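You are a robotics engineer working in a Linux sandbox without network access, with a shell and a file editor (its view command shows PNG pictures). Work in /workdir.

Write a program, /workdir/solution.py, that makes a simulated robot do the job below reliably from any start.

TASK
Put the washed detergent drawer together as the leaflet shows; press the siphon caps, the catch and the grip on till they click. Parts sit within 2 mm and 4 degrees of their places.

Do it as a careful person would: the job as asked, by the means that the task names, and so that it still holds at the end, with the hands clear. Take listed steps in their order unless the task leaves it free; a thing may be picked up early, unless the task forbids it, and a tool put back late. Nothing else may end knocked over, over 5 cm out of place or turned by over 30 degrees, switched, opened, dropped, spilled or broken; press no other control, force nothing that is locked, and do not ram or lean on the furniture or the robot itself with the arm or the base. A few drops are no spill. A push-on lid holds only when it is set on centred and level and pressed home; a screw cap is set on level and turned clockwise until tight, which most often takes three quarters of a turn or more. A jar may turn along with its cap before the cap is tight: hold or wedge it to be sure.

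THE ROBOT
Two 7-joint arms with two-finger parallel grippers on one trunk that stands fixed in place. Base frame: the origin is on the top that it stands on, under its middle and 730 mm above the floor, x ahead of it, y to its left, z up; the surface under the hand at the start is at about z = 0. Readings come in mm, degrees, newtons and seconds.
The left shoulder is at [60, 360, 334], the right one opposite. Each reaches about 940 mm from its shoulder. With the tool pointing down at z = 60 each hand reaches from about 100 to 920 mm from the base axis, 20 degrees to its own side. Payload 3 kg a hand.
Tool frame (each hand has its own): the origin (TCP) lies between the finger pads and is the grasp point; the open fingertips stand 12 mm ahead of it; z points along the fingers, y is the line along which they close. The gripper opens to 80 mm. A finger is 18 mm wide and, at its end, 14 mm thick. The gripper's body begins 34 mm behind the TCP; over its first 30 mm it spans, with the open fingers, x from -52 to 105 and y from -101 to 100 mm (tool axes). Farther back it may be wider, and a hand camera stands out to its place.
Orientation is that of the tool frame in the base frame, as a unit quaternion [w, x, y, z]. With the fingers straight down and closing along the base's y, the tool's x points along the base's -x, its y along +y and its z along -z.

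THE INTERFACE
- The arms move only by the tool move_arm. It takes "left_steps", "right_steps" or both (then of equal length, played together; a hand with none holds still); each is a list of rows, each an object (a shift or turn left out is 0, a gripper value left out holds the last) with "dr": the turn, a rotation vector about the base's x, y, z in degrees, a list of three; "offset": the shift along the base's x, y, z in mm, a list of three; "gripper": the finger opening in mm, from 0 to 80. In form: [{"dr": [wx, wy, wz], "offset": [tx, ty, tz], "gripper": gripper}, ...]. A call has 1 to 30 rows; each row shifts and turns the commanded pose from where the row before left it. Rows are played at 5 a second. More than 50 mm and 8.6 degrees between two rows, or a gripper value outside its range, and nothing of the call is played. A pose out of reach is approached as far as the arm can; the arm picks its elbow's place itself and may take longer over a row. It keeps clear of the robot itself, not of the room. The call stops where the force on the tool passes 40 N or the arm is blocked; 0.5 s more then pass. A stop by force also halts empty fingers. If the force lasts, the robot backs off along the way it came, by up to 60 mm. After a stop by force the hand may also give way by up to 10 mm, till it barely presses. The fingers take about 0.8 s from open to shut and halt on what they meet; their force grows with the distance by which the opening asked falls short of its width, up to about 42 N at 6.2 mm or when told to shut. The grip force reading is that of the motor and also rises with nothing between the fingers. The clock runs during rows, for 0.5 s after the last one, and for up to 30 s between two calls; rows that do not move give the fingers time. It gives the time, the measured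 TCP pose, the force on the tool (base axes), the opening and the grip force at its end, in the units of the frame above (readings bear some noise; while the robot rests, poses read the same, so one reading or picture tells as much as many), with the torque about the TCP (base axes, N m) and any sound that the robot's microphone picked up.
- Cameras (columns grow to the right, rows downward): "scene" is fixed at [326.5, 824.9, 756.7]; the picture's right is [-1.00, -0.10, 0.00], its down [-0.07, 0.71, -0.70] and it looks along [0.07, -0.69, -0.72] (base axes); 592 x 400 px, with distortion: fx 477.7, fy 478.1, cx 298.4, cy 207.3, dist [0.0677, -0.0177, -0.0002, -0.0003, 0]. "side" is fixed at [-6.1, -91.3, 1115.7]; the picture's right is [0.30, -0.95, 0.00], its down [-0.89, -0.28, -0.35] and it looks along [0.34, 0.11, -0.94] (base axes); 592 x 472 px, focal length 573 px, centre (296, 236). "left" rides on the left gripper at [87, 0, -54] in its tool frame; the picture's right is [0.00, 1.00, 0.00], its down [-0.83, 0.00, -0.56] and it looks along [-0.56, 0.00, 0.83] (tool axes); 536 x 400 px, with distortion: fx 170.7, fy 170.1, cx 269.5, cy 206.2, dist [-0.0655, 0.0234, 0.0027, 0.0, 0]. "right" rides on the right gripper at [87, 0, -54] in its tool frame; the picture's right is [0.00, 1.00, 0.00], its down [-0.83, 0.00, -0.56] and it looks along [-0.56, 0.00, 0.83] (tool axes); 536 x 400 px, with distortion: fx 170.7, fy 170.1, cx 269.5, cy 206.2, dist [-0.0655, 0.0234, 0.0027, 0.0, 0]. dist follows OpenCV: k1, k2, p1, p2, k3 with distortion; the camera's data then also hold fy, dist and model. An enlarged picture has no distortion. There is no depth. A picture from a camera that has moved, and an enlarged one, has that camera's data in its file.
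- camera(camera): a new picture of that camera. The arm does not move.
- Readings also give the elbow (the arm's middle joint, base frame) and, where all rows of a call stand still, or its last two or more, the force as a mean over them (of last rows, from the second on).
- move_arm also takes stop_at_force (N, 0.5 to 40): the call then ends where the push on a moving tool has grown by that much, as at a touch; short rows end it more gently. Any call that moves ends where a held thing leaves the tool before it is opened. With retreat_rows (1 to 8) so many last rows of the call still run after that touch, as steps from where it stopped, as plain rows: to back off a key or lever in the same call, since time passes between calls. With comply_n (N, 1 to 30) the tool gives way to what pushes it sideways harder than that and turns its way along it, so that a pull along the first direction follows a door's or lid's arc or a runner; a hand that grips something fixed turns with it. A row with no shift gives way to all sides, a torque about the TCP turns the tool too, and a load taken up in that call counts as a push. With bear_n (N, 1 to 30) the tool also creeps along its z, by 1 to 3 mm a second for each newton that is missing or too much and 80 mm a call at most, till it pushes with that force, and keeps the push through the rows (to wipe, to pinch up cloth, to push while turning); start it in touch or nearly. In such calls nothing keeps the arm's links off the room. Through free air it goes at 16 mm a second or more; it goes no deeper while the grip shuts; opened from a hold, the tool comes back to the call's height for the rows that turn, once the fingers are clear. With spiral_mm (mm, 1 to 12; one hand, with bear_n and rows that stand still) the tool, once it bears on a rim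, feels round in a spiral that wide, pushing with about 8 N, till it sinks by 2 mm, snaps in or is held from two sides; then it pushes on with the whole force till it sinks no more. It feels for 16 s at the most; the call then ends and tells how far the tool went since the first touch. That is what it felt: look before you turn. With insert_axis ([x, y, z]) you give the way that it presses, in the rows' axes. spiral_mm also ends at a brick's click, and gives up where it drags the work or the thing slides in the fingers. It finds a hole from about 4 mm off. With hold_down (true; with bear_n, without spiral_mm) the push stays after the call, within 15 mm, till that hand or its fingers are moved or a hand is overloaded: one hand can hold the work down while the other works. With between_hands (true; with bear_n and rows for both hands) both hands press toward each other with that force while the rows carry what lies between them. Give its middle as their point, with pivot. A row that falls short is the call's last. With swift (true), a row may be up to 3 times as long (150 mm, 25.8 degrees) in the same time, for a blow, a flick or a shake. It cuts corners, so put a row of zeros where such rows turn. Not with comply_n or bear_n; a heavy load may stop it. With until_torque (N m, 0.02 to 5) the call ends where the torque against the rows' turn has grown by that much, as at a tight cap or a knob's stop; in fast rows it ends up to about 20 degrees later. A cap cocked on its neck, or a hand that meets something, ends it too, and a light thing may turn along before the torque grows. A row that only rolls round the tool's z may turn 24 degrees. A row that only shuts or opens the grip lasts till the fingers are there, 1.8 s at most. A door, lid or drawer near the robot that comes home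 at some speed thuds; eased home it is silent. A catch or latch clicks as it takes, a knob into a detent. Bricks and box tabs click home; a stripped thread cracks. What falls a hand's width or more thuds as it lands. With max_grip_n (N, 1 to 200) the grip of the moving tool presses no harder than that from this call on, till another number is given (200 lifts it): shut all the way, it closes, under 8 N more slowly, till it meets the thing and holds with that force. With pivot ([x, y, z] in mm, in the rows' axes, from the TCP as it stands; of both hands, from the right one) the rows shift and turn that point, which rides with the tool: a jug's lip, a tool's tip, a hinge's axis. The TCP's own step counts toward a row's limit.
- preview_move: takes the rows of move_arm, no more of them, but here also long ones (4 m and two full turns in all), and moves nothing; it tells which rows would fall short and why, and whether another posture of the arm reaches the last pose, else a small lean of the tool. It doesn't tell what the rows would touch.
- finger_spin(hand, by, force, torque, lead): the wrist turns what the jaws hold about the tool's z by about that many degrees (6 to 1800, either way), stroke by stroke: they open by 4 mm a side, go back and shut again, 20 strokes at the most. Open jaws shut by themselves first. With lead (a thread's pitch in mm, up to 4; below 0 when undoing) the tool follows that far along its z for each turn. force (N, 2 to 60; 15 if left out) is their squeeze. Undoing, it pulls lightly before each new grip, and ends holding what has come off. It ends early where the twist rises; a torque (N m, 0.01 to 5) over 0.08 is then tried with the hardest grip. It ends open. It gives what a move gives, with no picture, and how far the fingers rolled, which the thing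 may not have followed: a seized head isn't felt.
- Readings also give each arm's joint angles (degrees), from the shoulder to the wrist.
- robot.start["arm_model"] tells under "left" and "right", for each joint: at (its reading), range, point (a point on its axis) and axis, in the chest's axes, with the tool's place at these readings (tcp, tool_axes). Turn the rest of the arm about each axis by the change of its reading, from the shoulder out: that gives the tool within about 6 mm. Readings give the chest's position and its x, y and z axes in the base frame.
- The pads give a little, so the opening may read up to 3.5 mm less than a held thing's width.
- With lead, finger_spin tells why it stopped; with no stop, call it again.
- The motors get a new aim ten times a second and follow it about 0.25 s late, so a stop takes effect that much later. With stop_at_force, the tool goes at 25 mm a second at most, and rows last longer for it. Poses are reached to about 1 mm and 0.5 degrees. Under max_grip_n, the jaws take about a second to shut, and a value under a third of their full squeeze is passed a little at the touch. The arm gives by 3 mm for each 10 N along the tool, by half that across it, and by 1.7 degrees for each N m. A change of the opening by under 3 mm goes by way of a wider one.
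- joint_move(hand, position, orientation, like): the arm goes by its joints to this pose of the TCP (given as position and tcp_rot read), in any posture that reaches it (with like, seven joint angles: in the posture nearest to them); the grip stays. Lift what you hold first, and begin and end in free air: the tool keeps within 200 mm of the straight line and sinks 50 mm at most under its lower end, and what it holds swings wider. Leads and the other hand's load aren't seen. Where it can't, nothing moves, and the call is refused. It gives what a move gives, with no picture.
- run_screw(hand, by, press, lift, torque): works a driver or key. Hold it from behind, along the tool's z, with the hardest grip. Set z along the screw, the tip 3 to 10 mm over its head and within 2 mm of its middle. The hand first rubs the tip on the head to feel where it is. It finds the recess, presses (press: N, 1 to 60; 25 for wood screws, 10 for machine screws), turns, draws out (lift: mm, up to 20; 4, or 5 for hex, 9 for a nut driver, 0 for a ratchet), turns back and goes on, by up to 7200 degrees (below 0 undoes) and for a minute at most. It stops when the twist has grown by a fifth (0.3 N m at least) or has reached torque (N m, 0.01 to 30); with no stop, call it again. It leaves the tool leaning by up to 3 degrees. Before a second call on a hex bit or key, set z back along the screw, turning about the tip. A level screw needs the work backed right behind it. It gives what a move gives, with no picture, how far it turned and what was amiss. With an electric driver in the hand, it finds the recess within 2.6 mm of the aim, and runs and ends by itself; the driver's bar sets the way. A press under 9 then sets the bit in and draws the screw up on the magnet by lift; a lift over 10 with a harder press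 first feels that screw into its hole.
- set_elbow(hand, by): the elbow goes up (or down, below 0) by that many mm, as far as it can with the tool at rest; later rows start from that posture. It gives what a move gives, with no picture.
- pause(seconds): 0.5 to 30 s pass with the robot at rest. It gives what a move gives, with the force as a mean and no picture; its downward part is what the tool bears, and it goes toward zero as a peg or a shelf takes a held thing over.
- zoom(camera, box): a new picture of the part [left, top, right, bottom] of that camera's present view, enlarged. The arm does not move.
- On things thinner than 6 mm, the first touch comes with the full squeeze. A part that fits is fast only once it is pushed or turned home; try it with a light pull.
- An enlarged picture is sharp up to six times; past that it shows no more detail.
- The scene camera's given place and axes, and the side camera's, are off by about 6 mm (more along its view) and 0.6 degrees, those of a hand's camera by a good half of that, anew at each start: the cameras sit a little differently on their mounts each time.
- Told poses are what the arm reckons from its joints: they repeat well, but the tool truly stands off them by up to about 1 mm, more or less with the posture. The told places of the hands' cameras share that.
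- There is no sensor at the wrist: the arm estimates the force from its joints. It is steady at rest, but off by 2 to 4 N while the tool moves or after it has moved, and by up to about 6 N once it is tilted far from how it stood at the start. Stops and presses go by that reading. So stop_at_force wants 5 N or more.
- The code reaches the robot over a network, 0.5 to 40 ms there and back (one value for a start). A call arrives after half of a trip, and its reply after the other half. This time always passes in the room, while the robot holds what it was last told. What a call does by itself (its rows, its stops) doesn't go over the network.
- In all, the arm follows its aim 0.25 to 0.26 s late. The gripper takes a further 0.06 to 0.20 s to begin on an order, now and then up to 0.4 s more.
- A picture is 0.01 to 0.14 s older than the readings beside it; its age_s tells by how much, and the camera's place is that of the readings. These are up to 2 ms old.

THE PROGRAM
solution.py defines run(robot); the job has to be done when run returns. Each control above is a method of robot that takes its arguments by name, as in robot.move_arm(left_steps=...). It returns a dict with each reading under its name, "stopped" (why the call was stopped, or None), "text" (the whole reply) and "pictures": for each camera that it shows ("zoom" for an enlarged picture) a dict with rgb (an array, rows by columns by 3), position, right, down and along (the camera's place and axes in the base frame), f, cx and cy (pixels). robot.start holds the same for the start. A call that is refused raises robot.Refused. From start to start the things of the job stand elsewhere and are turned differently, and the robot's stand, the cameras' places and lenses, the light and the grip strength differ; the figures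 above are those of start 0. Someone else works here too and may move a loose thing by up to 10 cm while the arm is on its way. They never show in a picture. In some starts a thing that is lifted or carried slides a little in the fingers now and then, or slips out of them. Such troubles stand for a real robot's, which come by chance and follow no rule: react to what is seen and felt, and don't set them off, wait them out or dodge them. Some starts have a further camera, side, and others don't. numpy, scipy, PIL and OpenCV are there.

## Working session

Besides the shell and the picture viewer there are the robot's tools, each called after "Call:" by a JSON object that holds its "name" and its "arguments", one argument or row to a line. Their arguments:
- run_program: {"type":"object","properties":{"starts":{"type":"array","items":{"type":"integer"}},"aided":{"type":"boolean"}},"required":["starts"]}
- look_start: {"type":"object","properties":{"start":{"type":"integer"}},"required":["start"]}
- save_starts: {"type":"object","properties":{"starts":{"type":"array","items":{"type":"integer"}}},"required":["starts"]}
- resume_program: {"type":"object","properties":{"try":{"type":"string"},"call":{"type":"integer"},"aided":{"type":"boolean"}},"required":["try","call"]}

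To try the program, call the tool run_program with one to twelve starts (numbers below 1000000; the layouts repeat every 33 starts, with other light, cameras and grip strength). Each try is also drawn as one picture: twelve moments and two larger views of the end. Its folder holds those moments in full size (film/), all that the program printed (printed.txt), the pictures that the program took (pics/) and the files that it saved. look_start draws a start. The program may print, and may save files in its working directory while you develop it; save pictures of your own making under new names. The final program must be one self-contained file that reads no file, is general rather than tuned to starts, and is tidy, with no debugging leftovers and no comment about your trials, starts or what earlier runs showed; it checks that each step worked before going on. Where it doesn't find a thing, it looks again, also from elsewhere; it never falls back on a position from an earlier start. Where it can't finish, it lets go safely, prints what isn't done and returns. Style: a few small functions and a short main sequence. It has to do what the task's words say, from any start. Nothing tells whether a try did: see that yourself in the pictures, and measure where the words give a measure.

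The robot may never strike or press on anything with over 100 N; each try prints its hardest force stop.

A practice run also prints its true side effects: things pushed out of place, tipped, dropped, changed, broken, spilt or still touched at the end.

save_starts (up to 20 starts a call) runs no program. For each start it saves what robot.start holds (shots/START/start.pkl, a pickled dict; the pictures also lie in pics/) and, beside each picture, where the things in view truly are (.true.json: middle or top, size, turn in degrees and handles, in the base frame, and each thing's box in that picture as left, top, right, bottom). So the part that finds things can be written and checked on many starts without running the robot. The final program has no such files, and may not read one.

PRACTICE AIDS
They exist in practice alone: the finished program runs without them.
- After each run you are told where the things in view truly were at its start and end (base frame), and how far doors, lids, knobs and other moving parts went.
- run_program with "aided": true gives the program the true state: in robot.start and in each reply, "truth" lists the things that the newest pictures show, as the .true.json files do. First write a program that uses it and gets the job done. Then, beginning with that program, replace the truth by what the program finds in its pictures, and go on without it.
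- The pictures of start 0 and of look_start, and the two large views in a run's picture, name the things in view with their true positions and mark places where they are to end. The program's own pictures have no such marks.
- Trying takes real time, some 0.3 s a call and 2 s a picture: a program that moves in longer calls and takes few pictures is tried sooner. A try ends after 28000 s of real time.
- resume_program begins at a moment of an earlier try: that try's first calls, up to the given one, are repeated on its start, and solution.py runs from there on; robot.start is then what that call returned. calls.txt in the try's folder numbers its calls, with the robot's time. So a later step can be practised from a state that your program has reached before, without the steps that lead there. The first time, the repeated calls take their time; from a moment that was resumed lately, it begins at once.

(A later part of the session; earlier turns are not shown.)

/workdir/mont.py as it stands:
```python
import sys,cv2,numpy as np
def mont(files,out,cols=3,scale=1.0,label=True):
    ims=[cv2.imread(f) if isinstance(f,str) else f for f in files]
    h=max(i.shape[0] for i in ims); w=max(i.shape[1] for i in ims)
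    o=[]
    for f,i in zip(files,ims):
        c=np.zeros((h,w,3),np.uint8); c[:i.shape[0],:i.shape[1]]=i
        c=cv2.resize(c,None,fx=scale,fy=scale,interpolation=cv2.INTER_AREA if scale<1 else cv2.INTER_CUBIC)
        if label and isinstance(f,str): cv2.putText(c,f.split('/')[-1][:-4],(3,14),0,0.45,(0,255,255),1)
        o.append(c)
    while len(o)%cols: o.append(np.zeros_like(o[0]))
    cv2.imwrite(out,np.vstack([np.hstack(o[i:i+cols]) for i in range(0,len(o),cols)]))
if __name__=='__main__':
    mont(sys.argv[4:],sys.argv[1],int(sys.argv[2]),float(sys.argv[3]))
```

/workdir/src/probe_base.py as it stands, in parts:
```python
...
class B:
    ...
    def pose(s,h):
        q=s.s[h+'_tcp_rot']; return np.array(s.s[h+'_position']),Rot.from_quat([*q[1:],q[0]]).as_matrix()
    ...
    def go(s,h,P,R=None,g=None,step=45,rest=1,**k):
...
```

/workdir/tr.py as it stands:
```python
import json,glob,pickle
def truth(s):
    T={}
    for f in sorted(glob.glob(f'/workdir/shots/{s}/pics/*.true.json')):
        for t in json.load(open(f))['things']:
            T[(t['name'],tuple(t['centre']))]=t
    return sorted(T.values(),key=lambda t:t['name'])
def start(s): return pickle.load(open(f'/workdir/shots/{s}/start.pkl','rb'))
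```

Call:
{"name": "run_program", "arguments": {
  "starts": [12,27],
  "aided": true
}}

```text
start 12: the program ran to its end; ended at 154 s after 123 calls; force stops 2, the hardest at 40 N; side effects: none; picture: runs/005_start12/film.png
truly, at the start (base frame, mm): detergent drawer body middle [285.0, 11.0, 28.0], turned -22.0 degrees; long divider middle [203.0, 289.0, 26.0], turned 90.0 degrees; short divider middle [348.0, 325.0, 29.0], turned -90.0 degrees; liquid gate middle [288.0, 325.0, 37.0], turned -90.0 degrees; filling cover middle [336.0, -331.0, 11.0], turned -88.0 degrees; front panel middle [584.0, -281.0, 41.0], turned 153.0 degrees; siphon cap middle [216.0, -326.0, 20.0], turned 71.0 degrees; siphon cap middle [357.0, -151.0, 20.0], turned 30.0 degrees; pull grip middle [434.0, -194.0, 8.0], turned -14.0 degrees; release catch middle [477.0, -309.0, 15.0], turned 90.0 degrees; leaflet middle [608.0, 56.0, 133.0], turned -90.0 degrees
truly, at the end (base frame, mm): detergent drawer body middle [285.0, 11.0, 28.0], turned -22.0 degrees; long divider middle [203.0, 289.0, 26.0], turned 90.0 degrees; short divider middle [348.0, 325.0, 29.0], turned -90.0 degrees; liquid gate middle [288.0, 325.0, 37.0], turned -90.0 degrees; filling cover middle [336.0, -331.0, 11.0], turned -88.0 degrees; front panel middle [583.0, -282.0, 41.0], turned 153.0 degrees; siphon cap middle [216.0, -326.0, 20.0], turned 71.0 degrees; siphon cap middle [356.0, -152.0, 20.0], turned 30.0 degrees; pull grip middle [434.0, -193.0, 8.0], turned -14.0 degrees; release catch middle [476.0, -310.0, 15.0], turned 90.0 degrees; leaflet middle [611.0, 57.0, 133.0], turned -89.0 degrees
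right go [ 345.4 -354.3  122.8] err [-3.6 28.5 -0.2] [-1.000e-01  7.000e-02  8.934e+01] q [126.5, 57.3, -96.2, 170.0, 77.5, 58.8, 118.8] F [0.5, 0.0, 0.0]
right go [ 361.2 -330.1  122.8] err [-18.5   5.1  -0.7] [-0.12  0.   18.89] q [126.1, 58.8, -95.7, 169.7, 78.3, 60.3, 119.0] F [-0.4, -0.6, -0.9]
right go [ 520.9 -193.   110. ] err [-178.3 -132.2   12.1] [-0.12  0.   18.89] q [126.1, 58.7, -95.7, 169.7, 78.3, 60.2, 119.0] F [-0.2, -0.2, -1.6]
right go [ 464.6 -275.3  110. ] err [-122.   -49.9   12.1] [-1.000e-01  7.000e-02  8.889e+01] q [126.1, 58.7, -95.7, 169.7, 78.3, 60.2, 119.0] F [0.2, -0.4, -1.9]
right go [ 368.1 -250.6  110. ] err [-25.5 -74.6  12.1] [-6.0000e-02  1.5000e-01  1.5889e+02] q [126.1, 58.7, -95.7, 169.7, 78.3, 60.2, 119.0] F [0.0, -0.5, -1.9]
siphon cap 0 22.9 43.6
STOP stopped in row 6 (right hand): the force on the tool passed its limit at 40 N (the readings are from after the stop); the commanded pose is now the measured one
right go [ 477. -309.   22.] err [ 0.9 -0.1 24.3] [-0.24 -0.41 -0.16] q [70.8, 32.7, -52.5, 145.3, 63.3, 28.1, -127.5] F [-0.2, -0.3, 0.6]
release catch 90.0 0.0 34.3
STOP stopped in row 9 (right hand): the force on the tool passed its limit at 40 N (the readings are from after the stop); the commanded pose is now the measured one
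right go [ 477. -309.   23.] err [ 4.6 -1.  18.1] [-0.49 -3.73  0.16] q [86.1, 51.9, -65.1, 143.8, 85.4, 43.3, -138.0] F [-0.1, -0.3, 0.4]
pull grip 76.0 36.3 43.8
front panel 63.0 21.8 43.5

start 27: the program ran to its end; ended at 33 s after 54 calls; force stops 0; side effects: none; picture: runs/005_start27/film.png
truly, at the start (base frame, mm): detergent drawer body middle [315.0, 18.0, 28.0], turned -170.0 degrees; long divider middle [512.0, 365.0, 26.0], turned -44.0 degrees; short divider middle [348.0, 275.0, 29.0], turned -90.0 degrees; liquid gate middle [288.0, 275.0, 37.0], turned -90.0 degrees; filling cover middle [316.0, -397.0, 11.0], turned -60.0 degrees; front panel middle [261.0, -204.0, 41.0], turned 75.0 degrees; siphon cap middle [433.0, -267.0, 20.0], turned 15.0 degrees; siphon cap middle [608.0, -387.0, 20.0], turned -174.0 degrees; pull grip middle [308.0, -129.0, 8.0], turned 97.0 degrees; release catch middle [405.0, -152.0, 15.0], turned -168.0 degrees; leaflet middle [635.0, -94.0, 133.0], turned -86.0 degrees
truly, at the end (base frame, mm): detergent drawer body middle [315.0, 18.0, 28.0], turned -170.0 degrees; long divider middle [512.0, 365.0, 26.0], turned -44.0 degrees; short divider middle [348.0, 275.0, 29.0], turned -90.0 degrees; liquid gate middle [288.0, 275.0, 37.0], turned -90.0 degrees; filling cover middle [316.0, -397.0, 11.0], turned -60.0 degrees; front panel middle [261.0, -204.0, 41.0], turned 75.0 degrees; siphon cap middle [433.0, -267.0, 20.0], turned 15.0 degrees; siphon cap middle [608.0, -387.0, 20.0], turned -174.0 degrees; pull grip middle [308.0, -129.0, 8.0], turned 97.0 degrees; release catch middle [405.0, -152.0, 15.0], turned -168.0 degrees; leaflet middle [635.0, -94.0, 133.0], turned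 -86.0 degrees
```

```bash
cd /workdir; cat > lg.py <<'E'
import pickle,sys,cv2
from mont import mont
def load(r): return pickle.load(open(f'/workdir/runs/{r}/log.pkl','rb'))
def show(L,idx,out='pics/m.png',cols=3,scale=1):
    ims=[]
    for i in idx:
        im=L[i]['rgb'][:,:,::-1].copy(); cv2.putText(im,f"{i} {L[i]['tag']}",(3,14),0,0.5,(0,255,255),1); ims.append(im)
    mont(ims,out,cols,scale)
E
python3 -c "
from lg import *
L=load('005_start12'); print([(i,p['tag']) for i,p in enumerate(L)])
n=len(L); show(L,[0,3,6,7,9,10,12,14]+[i for i,p in enumerate(L) if p['tag'].split()[0] in('under','side','held') and 'catch' not in p['tag']][:16],cols=5,scale=0.68)
L=load('005_start27'); print([(i,p['tag']) for i,p in enumerate(L)])
"
```

```text
[(0, 'panel'), (1, 'panel'), (2, 'panel'), (3, 'panel'), (4, 'panel'), (5, 'panel'), (6, 'panel'), (7, 'panel'), (8, 'panel'), (9, 'panel'), (10, 'panel'), (11, 'panel'), (12, 'panel'), (13, 'panel'), (14, 'panel'), (15, 'catch'), (16, 'catch'), (17, 'catch'), (18, 'catch'), (19, 'catch'), (20, 'cover'), (21, 'cover'), (22, 'cover'), (23, 'cover'), (24, 'cover'), (25, 'cover'), (26, 'grip'), (27, 'grip'), (28, 'grip'), (29, 'grip'), (30, 'grip'), (31, 'cap'), (32, 'cap'), (33, 'cap'), (34, 'cap'), (35, 'cap'), (36, 'held siphon cap'), (37, 'under siphon cap'), (38, 'side siphon cap'), (39, 'held release catch'), (40, 'under release catch'), (41, 'side release catch'), (42, 'held pull grip'), (43, 'under pull grip'), (44, 'side pull grip'), (45, 'under pull grip'), (46, 'under pull grip'), (47, 'held front panel'), (48, 'under front panel'), (49, 'side front panel'), (50, 'under front panel'), (51, 'under front panel')]
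[(0, 'long'), (1, 'long'), (2, 'long'), (3, 'long'), (4, 'long'), (5, 'long'), (6, 'long'), (7, 'long'), (8, 'long'), (9, 'long'), (10, 'long'), (11, 'long'), (12, 'long'), (13, 'long'), (14, 'long'), (15, 'long'), (16, 'long'), (17, 'long'), (18, 'long'), (19, 'long'), (20, 'long'), (21, 'long'), (22, 'long'), (23, 'long'), (24, 'long'), (25, 'short'), (26, 'gate'), (27, 'rack'), (28, 'short'), (29, 'gate'), (30, 'rack'), (31, 'short'), (32, 'gate'), (33, 'rack'), (34, 'short'), (35, 'gate'), (36, 'rack'), (37, 'short'), (38, 'gate'), (39, 'rack')]
```

View /workdir/pics/m.png

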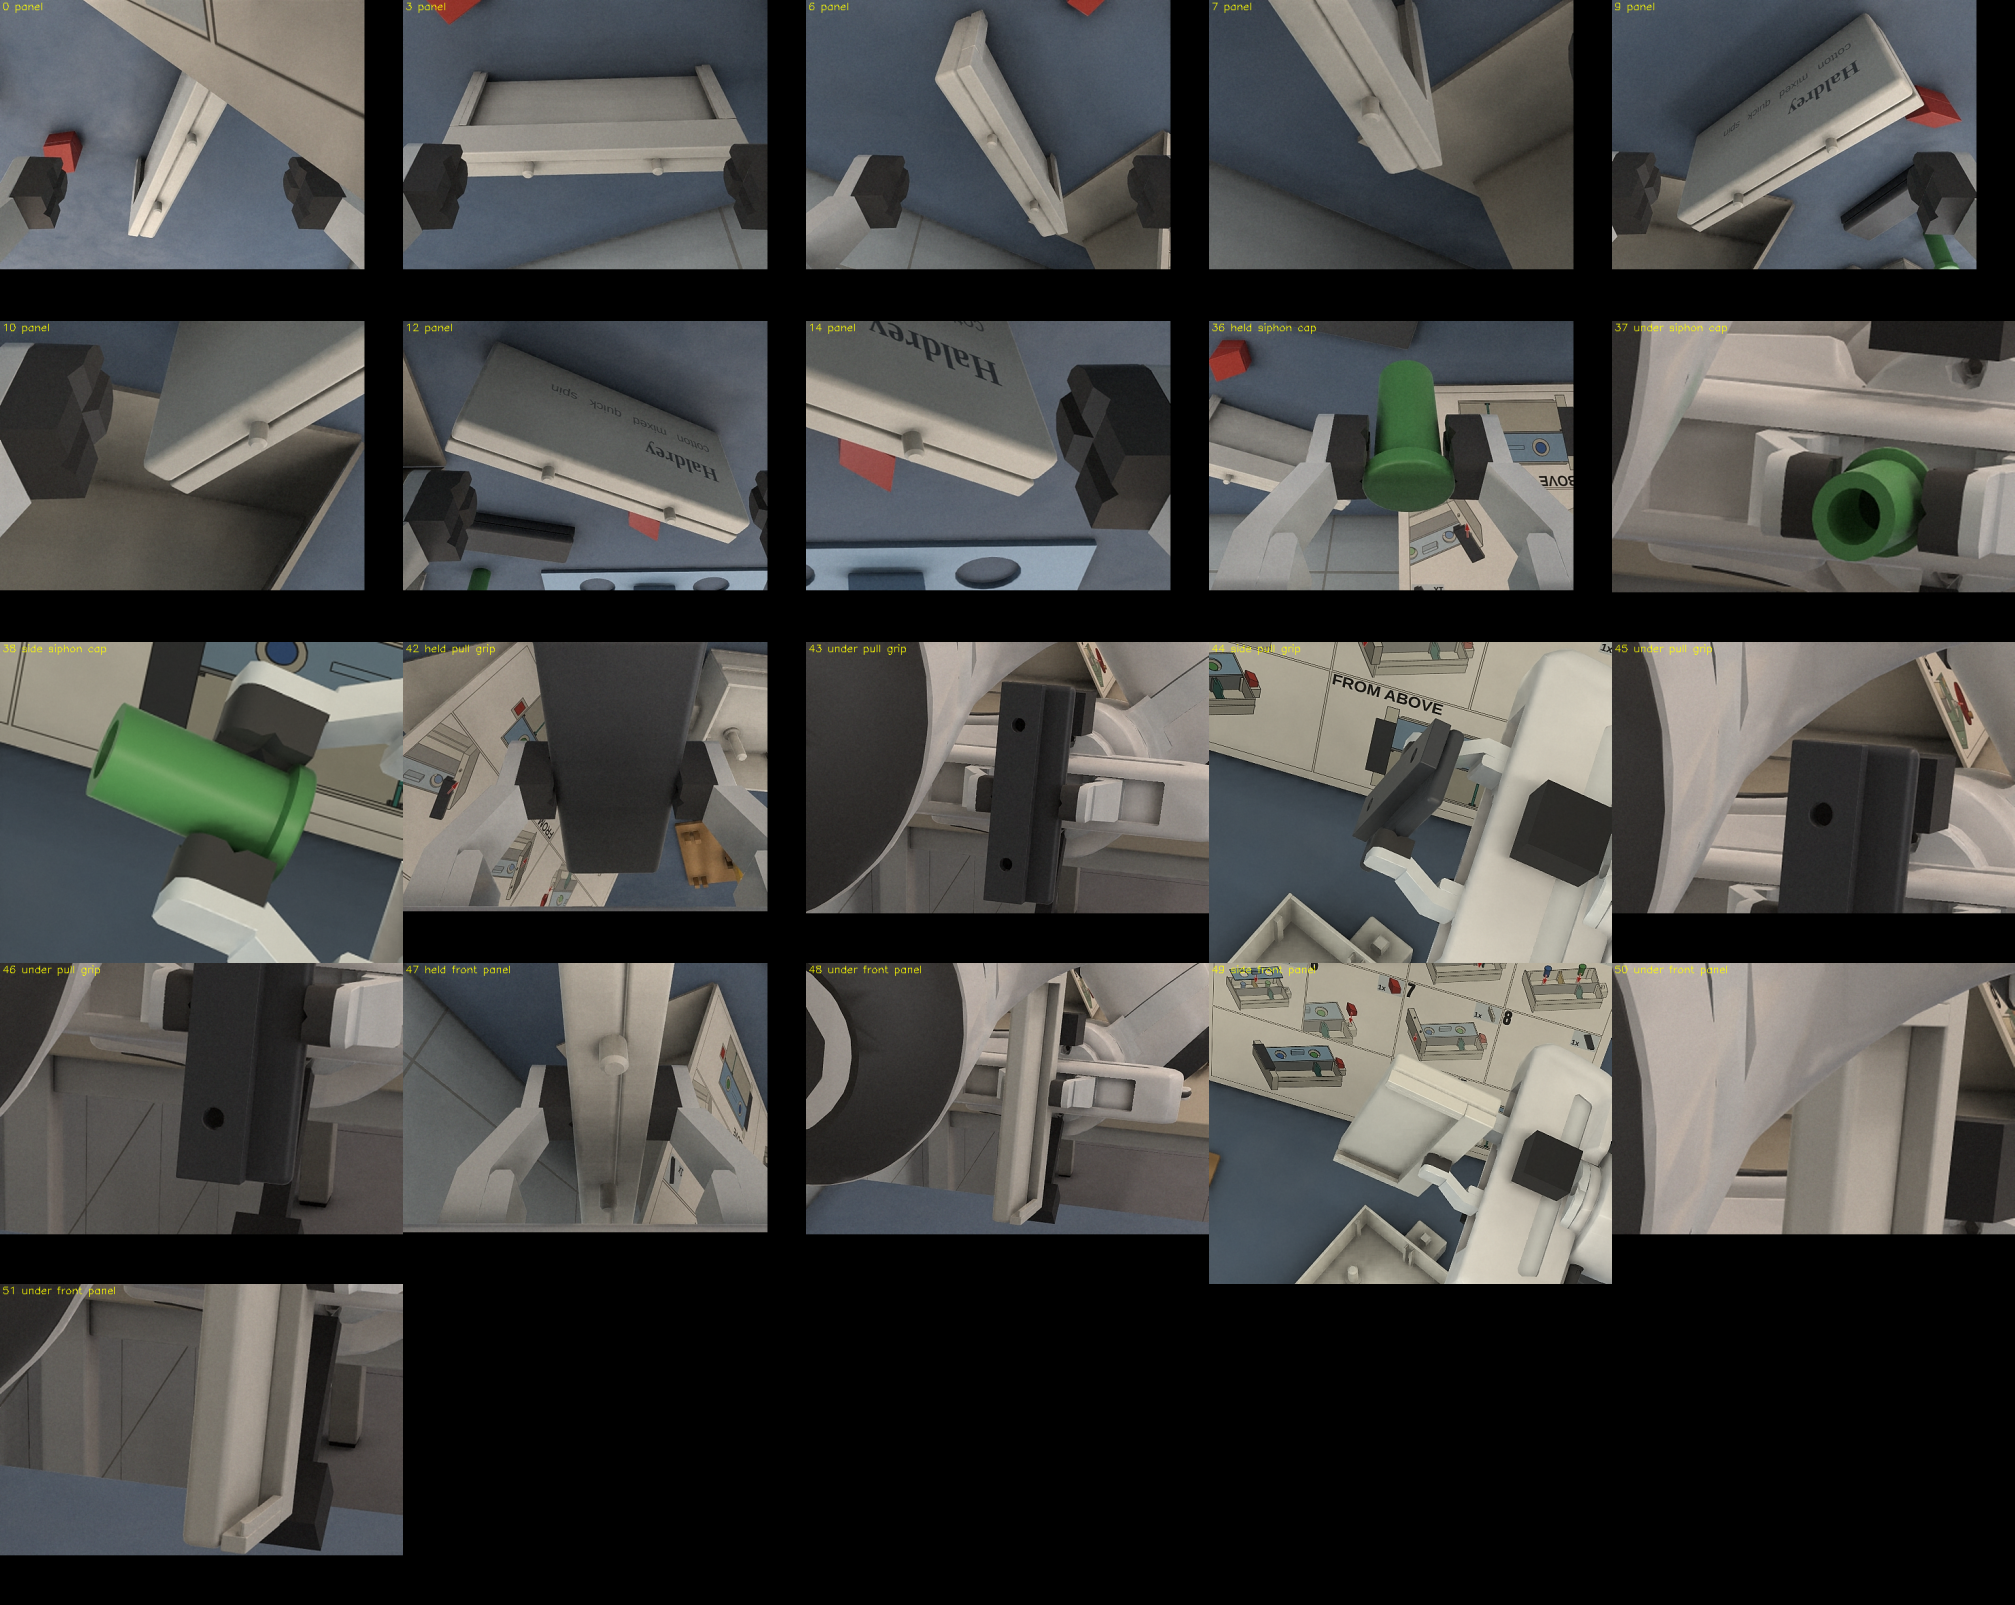

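```bash
cd /workdir; python3 -c "
from lg import *
L=load('005_start12')+load('005_start27')
show(L,[15,16,17,18,19,20,21,29,30,52,55,57,60,62,67,77,78,83,84,85],cols=5,scale=0.72)
"
```

```text
(no output)
```

View /workdir/pics/m.png

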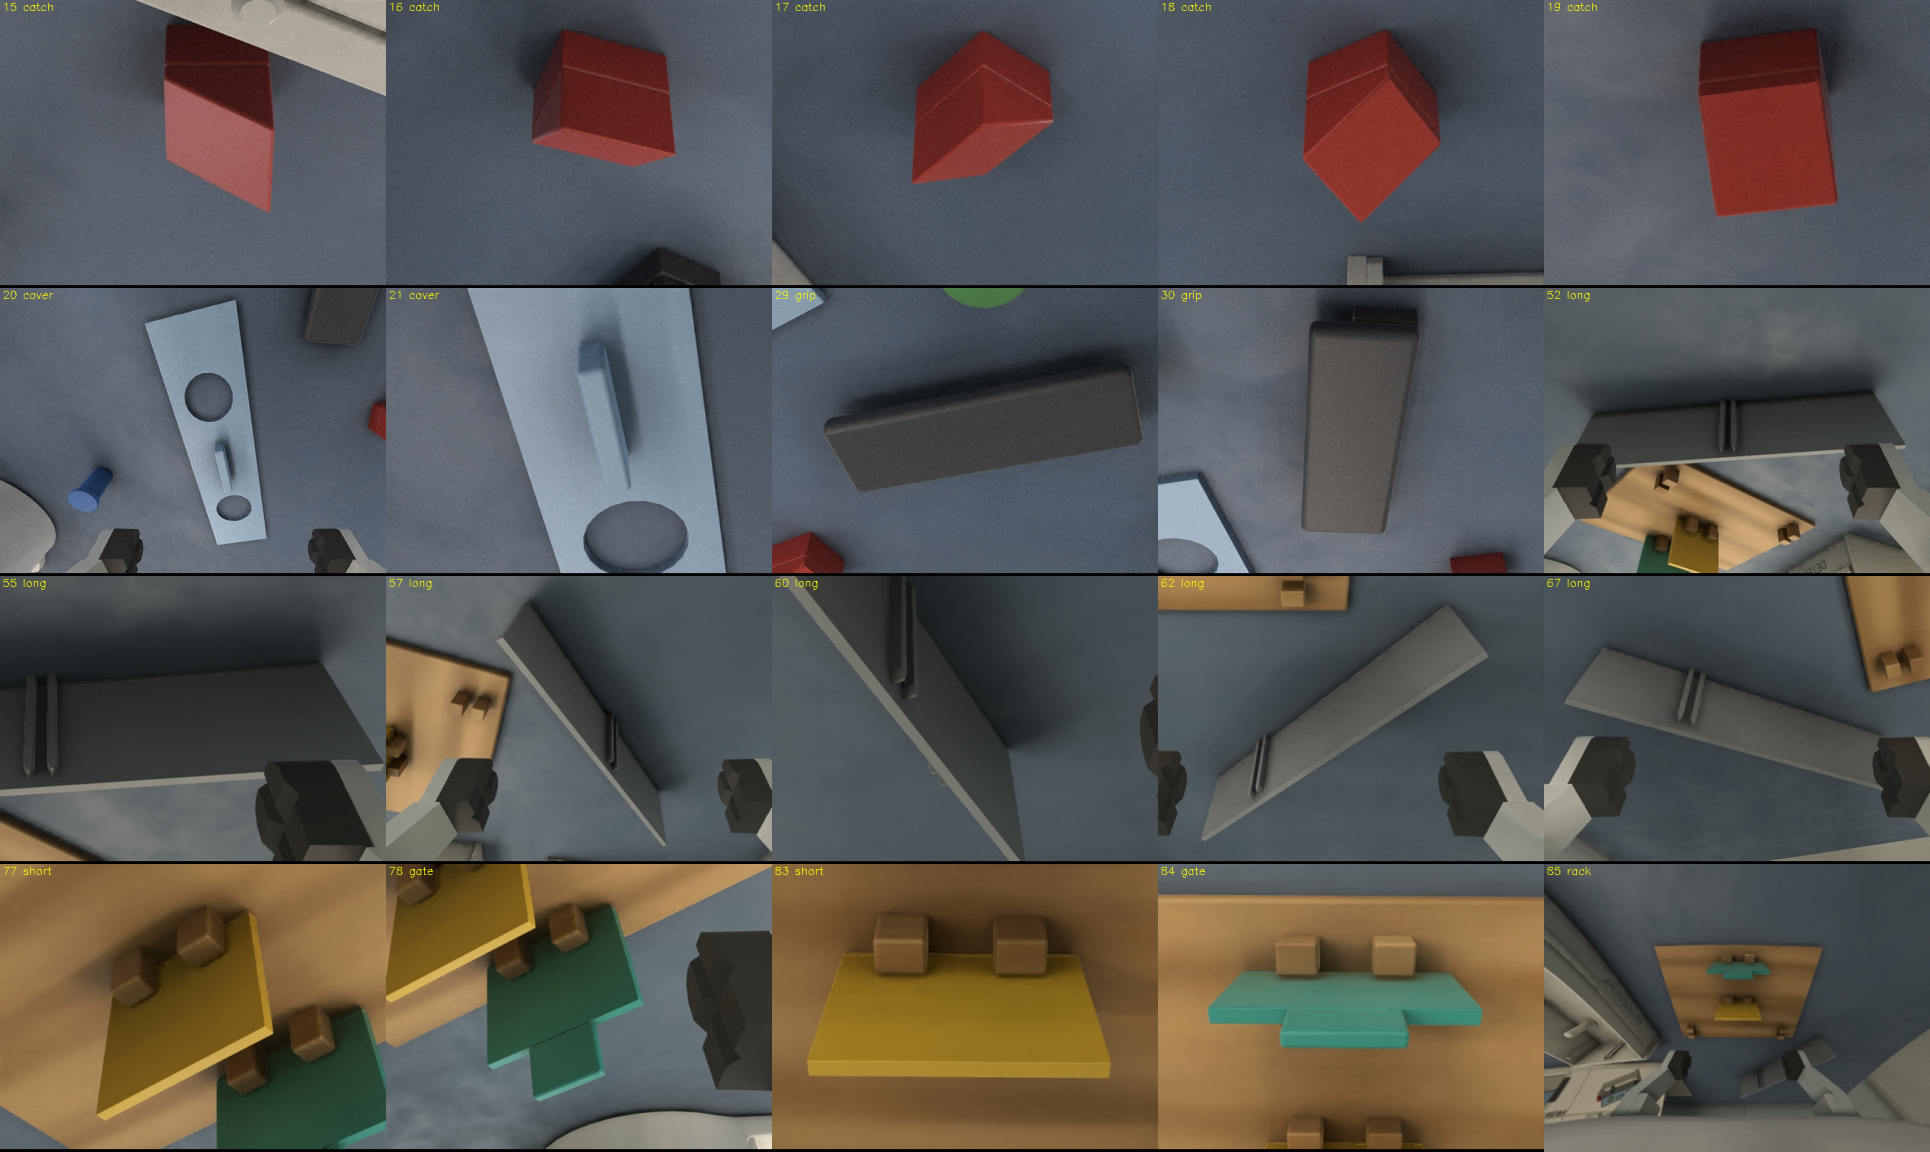

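```bash
cd /workdir; cat > src/p3.py <<'E'
def rows_to(p0,y0,pts):
    rows=[]
    for p,y in pts:
        rows.append({'offset':(np.array(p,float)-p0).tolist(),'dr':[0,0,float(y-y0)]}); p0=np.array(p,float); y0=y
    return rows
def run(robot):
    b=B(robot)
    b.go('left',b.pose('left')[0]+[0,0,80]); b.go('right',b.pose('right')[0]+[0,0,80])
    for h,y in(('left',360),('right',-360)):
        t=time.time(); r=robot.joint_move(hand=h,position=[450,y,380],orientation=[0,0,1,0],like=[0,-25,0,140,0,65,0]); b.s.update(r); print(time.time()-t, r['text'] if h=='left' else '')
    first=True
    for P in ((247,-432),(201,-300),(122,-220),(170,-354),(198,-386),(210,-436),(173,-420),(184,-443),(118,71)):
        for h in('right','left'):
            for yaw in(-90,0,90,180):
                if h=='left': yaw=-yaw
                t=time.time(); r=robot.preview_move(**{h+'_steps':rows_to(b.pose(h)[0],0,[((*P,150),yaw),((*P,25),yaw)])})
                if first: print(r); first=False
                print(P,h,yaw,round(time.time()-t,1),r['text'])
E
cat src/probe_base.py src/p3.py > solution.py
python3 -c "
from tr import *; from mont import mont
import cv2
ims=[]
for s,c in ((1,'scene'),(13,'side'),(16,'scene'),(22,'side'),(24,'scene'),(26,'scene'),(30,'side'),(19,'side'),(17,'side')):
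    im=start(s)['pictures'][c]['rgb'][:,:,::-1].copy(); cv2.putText(im,str(s),(5,25),0,0.8,(0,255,255),2); ims.append(im)
mont(ims,'pics/m.png',3,0.95)"
```

```text
(no output)
```

Call:
{"name": "run_program", "arguments": {
  "starts": [12],
  "aided": true
}}

```text
start 12: the program ran to its end; ended at 6 s after 76 calls; force stops 0; side effects: none; picture: runs/006_start12/film.png
truly, at the start (base frame, mm): detergent drawer body middle [285.0, 11.0, 28.0], turned -22.0 degrees; long divider middle [203.0, 289.0, 26.0], turned 90.0 degrees; short divider middle [348.0, 325.0, 29.0], turned -90.0 degrees; liquid gate middle [288.0, 325.0, 37.0], turned -90.0 degrees; filling cover middle [336.0, -331.0, 11.0], turned -88.0 degrees; front panel middle [584.0, -281.0, 41.0], turned 153.0 degrees; siphon cap middle [216.0, -326.0, 20.0], turned 71.0 degrees; siphon cap middle [357.0, -151.0, 20.0], turned 30.0 degrees; pull grip middle [434.0, -194.0, 8.0], turned -14.0 degrees; release catch middle [477.0, -309.0, 15.0], turned 90.0 degrees; leaflet middle [608.0, 56.0, 133.0], turned -90.0 degrees
truly, at the end (base frame, mm): detergent drawer body middle [285.0, 11.0, 28.0], turned -22.0 degrees; long divider middle [203.0, 289.0, 26.0], turned 90.0 degrees; short divider middle [348.0, 325.0, 29.0], turned -90.0 degrees; liquid gate middle [288.0, 325.0, 37.0], turned -90.0 degrees; filling cover middle [336.0, -331.0, 11.0], turned -88.0 degrees; front panel middle [584.0, -281.0, 41.0], turned 153.0 degrees; siphon cap middle [216.0, -326.0, 20.0], turned 71.0 degrees; siphon cap middle [357.0, -151.0, 20.0], turned 30.0 degrees; pull grip middle [434.0, -194.0, 8.0], turned -14.0 degrees; release catch middle [477.0, -309.0,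 15.0], turned 90.0 degrees
es the last pose from here; it does with the tool turned by [0.0, 30.0, 0.0] degrees about the base axes)
(184, -443) right 90 0.3 right hand would fall short: row 1, 2 (row 1: joint 2, 4 at its end (1 is at the shoulder); short by 132.0 mm and 33.0 degrees; no clear posture reaches the last pose from here; it does with the tool turned by [21.0, 21.0, 0.0] degrees about the base axes)
(184, -443) right 180 0.3 right hand would fall short: row 1, 2 (row 1: joint 2, 4 at its end (1 is at the shoulder); short by 132.0 mm and 65.0 degrees; no clear posture reaches the last pose from here; it does with the tool turned by [-11.0, 11.0, 0.0] degrees about the base axes)
(184, -443) left 90 0.5 left hand would fall short: row 1, 2 (row 1: the arm would meet the other arm; short by 228.0 mm and 23.0 degrees; no clear posture reaches the last pose from here)
(184, -443) left 0 0.5 left hand would fall short: row 1, 2 (row 1: the arm would meet the other arm; short by 149.0 mm and 0.0 degrees; no clear posture reaches the last pose from here)
(184, -443) left -90 0.5 left hand would fall short: row 1, 2 (row 1: the arm would meet the other arm; short by 134.0 mm and 14.0 degrees; no clear posture reaches the last pose from here)
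(184, -443) left -180 0.5 left hand would fall short: row 1, 2 (row 1: the arm would meet the other arm; short by 134.0 mm and 28.0 degrees; no clear posture reaches the last pose from here)
(118, 71) right -90 0.3 right hand would fall short: row 1, 2 (row 1: the arm would meet the robot's body; short by 63.0 mm and 10.0 degrees; another posture of the arm reaches the last pose)
(118, 71) right 0 0.1 every row is in reach
(118, 71) right 90 0.1 every row is in reach
(118, 71) right 180 0.1 every row is in reach
(118, 71) left 90 0.4 left hand would fall short: row 2 (row 2: the arm would meet the robot's body; short by 112.0 mm and 0.0 degrees; another posture of the arm reaches the last pose)
(118, 71) left 0 0.3 left hand would fall short: row 2 (row 2: the arm would meet the robot's body; short by 102.0 mm and 0.0 degrees; another posture of the arm reaches the last pose)
(118, 71) left -90 0.4 left hand would fall short: row 2 (row 2: the arm would meet the robot's body; short by 94.0 mm and 0.0 degrees; another posture of the arm reaches the last pose)
(118, 71) left -180 0.4 left hand would fall short: row 2 (row 2: the arm would meet the robot's body; short by 89.0 mm and 0.0 degrees; another posture of the arm reaches the last pose)
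```

View /workdir/pics/m.png

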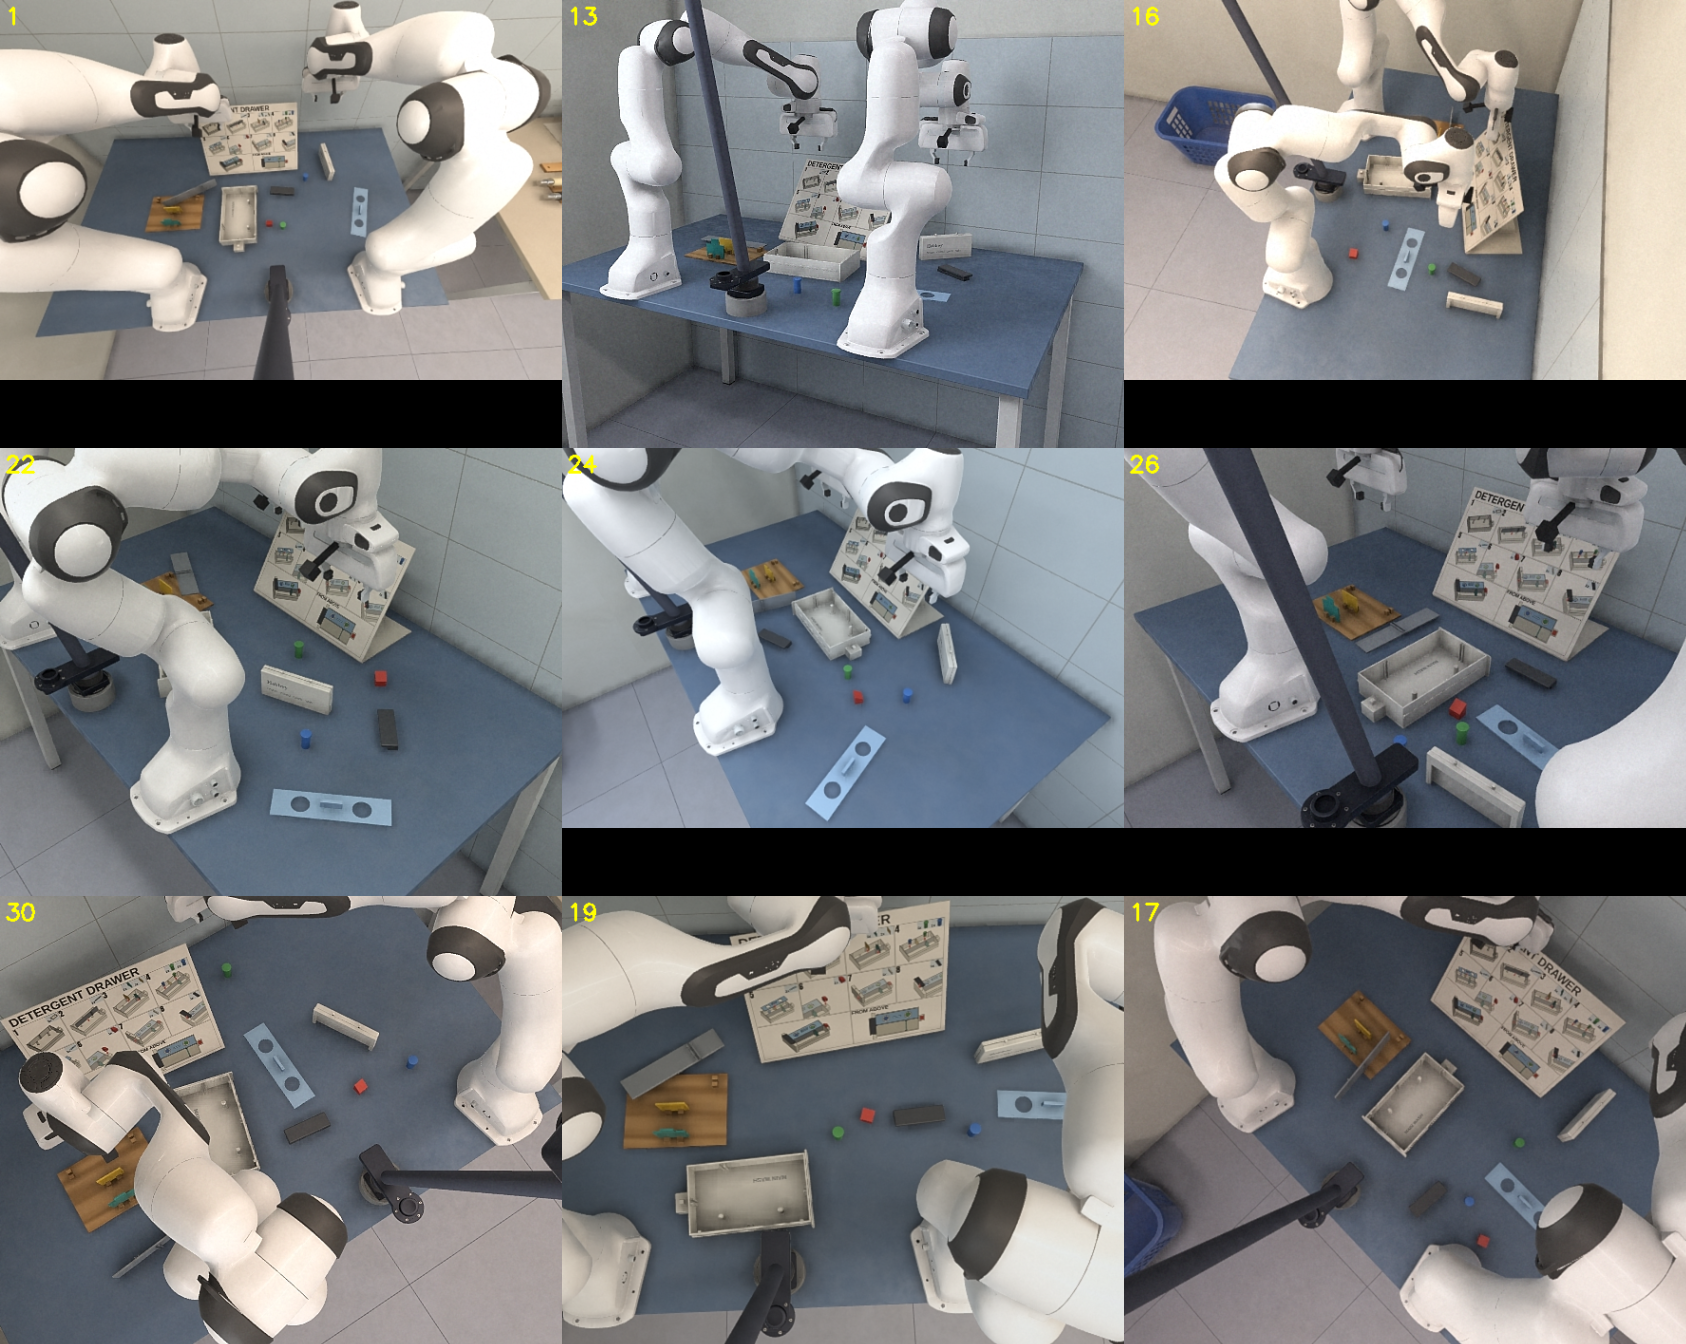

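```bash
cd /workdir; head -22 runs/006_start12/printed.txt | cut -c1-250 | grep -v "^right_\|chest"; tail -n +23 runs/006_start12/printed.txt | sed 's/hand would fall short//; s/(1 is at the shoulder)//; s/no clear posture reaches the last pose from here/NONE/; s/another posture of the arm reaches the last pose/OTHER/; s/it does with the tool turned by/lean/; s/degrees about the base axes//; s/the arm would meet//; s/short by.*degrees;//' | grep -v "^(118" | cut -c1-130
```

```text
0.873528242111206 t: 4.3
left_position: [450.1, 360.3, 380.0]
left_tcp_rot: [0.001, -0.001, 1.0, 0.001]
left_ft_force: [0.3, 1.3, 0.8]
left_wrist_torque: [-0.07, 0.03, 0.06]
left_grip_width: 79.9
left_gripper_force: 0.2
left_joint angles: [0.3, -29.9, -0.2, 141.1, -0.2, 68.7, 0.3]
left_elbow: [-26.0, 361.1, 648.8]
0.4929783344268799 
{'stopped': None, 'text': "right hand would fall short: row 1, 2 (row 1: the arm would meet the robot's body; short by 98.0 mm and 28.0 degrees; another posture of the arm reaches the last pose)", 'right hand would fall short': "row 1, 2 (row 1: the 
(247, -432) right -90 0.6 right hand would fall short: row 1, 2 (row 1: the arm would meet the robot's body; short by 98.0 mm and 28.0 degrees; another posture of the arm reaches the last pose)
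(247, -432) right 0 0.2 right : row 1, 2 (row 1:  the robot's body;  OTHER)
(247, -432) right 90 0.3 right : row 1, 2 (row 1:  the robot's body;  OTHER)
(247, -432) right 180 0.4 right : row 1, 2 (row 1:  the robot's body;  OTHER)
(247, -432) left 90 0.4 left : row 1, 2 (row 1:  the other arm;  NONE)
(247, -432) left 0 0.5 left : row 1, 2 (row 1:  the other arm;  NONE)
(247, -432) left -90 0.4 left : row 1, 2 (row 1:  the other arm;  NONE)
(247, -432) left -180 0.5 left : row 1, 2 (row 1:  the other arm;  NONE; lean [-30.0, 0.0, 0.0] )
(201, -300) right -90 0.2 right : row 1, 2 (row 1: joint 4 at its end ;  NONE)
(201, -300) right 0 0.2 right : row 1, 2 (row 1: joint 4 at its end ;  NONE)
(201, -300) right 90 0.3 right : row 1, 2 (row 1: joint 4 at its end ;  NONE)
(201, -300) right 180 0.4 right : row 1, 2 (row 1:  the robot's body;  NONE; lean [-15.0, 0.0, 0.0] )
(201, -300) left 90 0.4 left : row 1, 2 (row 1:  the other arm;  NONE)
(201, -300) left 0 0.5 left : row 1, 2 (row 1:  the other arm;  NONE)
(201, -300) left -90 0.5 left : row 1, 2 (row 1:  the other arm;  NONE)
(201, -300) left -180 0.4 left : row 2 (row 2:  the robot's body;  NONE; lean [-15.0, 0.0, 0.0] )
(122, -220) right -90 0.2 right : row 1, 2 (row 1: joint 2, 4 at its end ;  NONE; lean [0.0, 15.0, 0.0] )
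(122, -220) right 0 0.2 right : row 1, 2 (row 1: joint 4 at its end ;  NONE)
(122, -220) right 90 0.4 right : row 1, 2 (row 1: joint 2, 4 at its end ;  NONE)
(122, -220) right 180 0.4 right : row 1, 2 (row 1:  the robot's body;  NONE)
(122, -220) left 90 0.4 left : row 1, 2 (row 1:  the robot's body;  NONE)
(122, -220) left 0 0.4 left : row 1, 2 (row 1:  the other arm;  NONE)
(122, -220) left -90 0.4 left : row 1, 2 (row 1:  the other arm;  NONE; lean [0.0, 15.0, 0.0] )
(122, -220) left -180 0.4 left : row 1, 2 (row 1:  the other arm;  NONE)
(170, -354) right -90 0.3 right : row 1, 2 (row 1:  the robot's body;  NONE)
(170, -354) right 0 0.3 right : row 1, 2 (row 1:  the robot's body;  NONE)
(170, -354) right 90 0.2 right : row 1, 2 (row 1: joint 2, 4 at its end ;  NONE)
(170, -354) right 180 0.4 right : row 1, 2 (row 1:  the robot's body;  NONE)
(170, -354) left 90 0.4 left : row 1, 2 (row 1:  the other arm;  NONE)
(170, -354) left 0 0.5 left : row 1, 2 (row 1:  the other arm;  NONE)
(170, -354) left -90 0.5 left : row 1, 2 (row 1:  the other arm;  NONE)
(170, -354) left -180 0.6 left : row 1, 2 (row 1:  the other arm;  NONE)
(198, -386) right -90 0.2 right : row 1, 2 (row 1: joint 2, 4 at its end ;  NONE)
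(198, -386) right 0 0.2 right : row 1, 2 (row 1:  the robot's body;  NONE)
(198, -386) right 90 0.2 right : row 1, 2 (row 1: joint 2, 4 at its end ;  NONE)
(198, -386) right 180 0.4 right : row 1, 2 (row 1:  the robot's body;  NONE; lean [-21.0, 21.0, 0.0] )
(198, -386) left 90 0.5 left : row 1, 2 (row 1:  the other arm;  NONE)
(198, -386) left 0 0.5 left : row 1, 2 (row 1:  the other arm;  NONE)
(198, -386) left -90 0.5 left : row 1, 2 (row 1:  the other arm;  NONE)
(198, -386) left -180 0.5 left : row 1, 2 (row 1:  the other arm;  NONE; lean [-21.0, 21.0, 0.0] )
(210, -436) right -90 0.3 right : row 1, 2 (row 1:  the robot's body;  NONE; lean [0.0, 30.0, 0.0] )
(210, -436) right 0 0.2 right : row 1, 2 (row 1:  the robot's body;  NONE; lean [11.0, 11.0, 0.0] )
(210, -436) right 90 0.3 right : row 1, 2 (row 1:  the robot's body;  NONE; lean [0.0, 30.0, 0.0] )
(210, -436) right 180 0.4 right : row 1, 2 (row 1:  the robot's body;  OTHER)
(210, -436) left 90 0.5 left : row 1, 2 (row 1:  the other arm;  NONE)
(210, -436) left 0 0.5 left : row 1, 2 (row 1:  the other arm;  NONE)
(210, -436) left -90 0.5 left : row 1, 2 (row 1:  the other arm;  NONE)
(210, -436) left -180 0.5 left : row 1, 2 (row 1:  the other arm;  NONE)
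(173, -420) right -90 0.3 right : row 1, 2 (row 1: joint 2, 4 at its end ;  NONE)
(173, -420) right 0 0.2 right : row 1, 2 (row 1:  the robot's body;  NONE)
(173, -420) right 90 0.2 right : row 1, 2 (row 1: joint 2, 4 at its end ;  NONE)
(173, -420) right 180 0.3 right : row 1, 2 (row 1:  the robot's body;  NONE; lean [0.0, 30.0, 0.0] )
(173, -420) left 90 0.4 left : row 1, 2 (row 1:  the other arm;  NONE)
(173, -420) left 0 0.6 left : row 1, 2 (row 1:  the other arm;  NONE)
(173, -420) left -90 0.5 left : row 1, 2 (row 1:  the other arm;  NONE)
(173, -420) left -180 0.6 left : row 1, 2 (row 1:  the other arm;  NONE)
(184, -443) right -90 0.2 right : row 1, 2 (row 1: joint 2, 4 at its end ;  NONE; lean [21.0, 21.0, 0.0] )
(184, -443) right 0 0.2 right : row 1, 2 (row 1:  the robot's body;  NONE; lean [0.0, 30.0, 0.0] )
(184, -443) right 90 0.3 right : row 1, 2 (row 1: joint 2, 4 at its end ;  NONE; lean [21.0, 21.0, 0.0] )
(184, -443) right 180 0.3 right : row 1, 2 (row 1: joint 2, 4 at its end ;  NONE; lean [-11.0, 11.0, 0.0] )
(184, -443) left 90 0.5 left : row 1, 2 (row 1:  the other arm;  NONE)
(184, -443) left 0 0.5 left : row 1, 2 (row 1:  the other arm;  NONE)
(184, -443) left -90 0.5 left : row 1, 2 (row 1:  the other arm;  NONE)
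(184, -443) left -180 0.5 left : row 1, 2 (row 1:  the other arm;  NONE)
```

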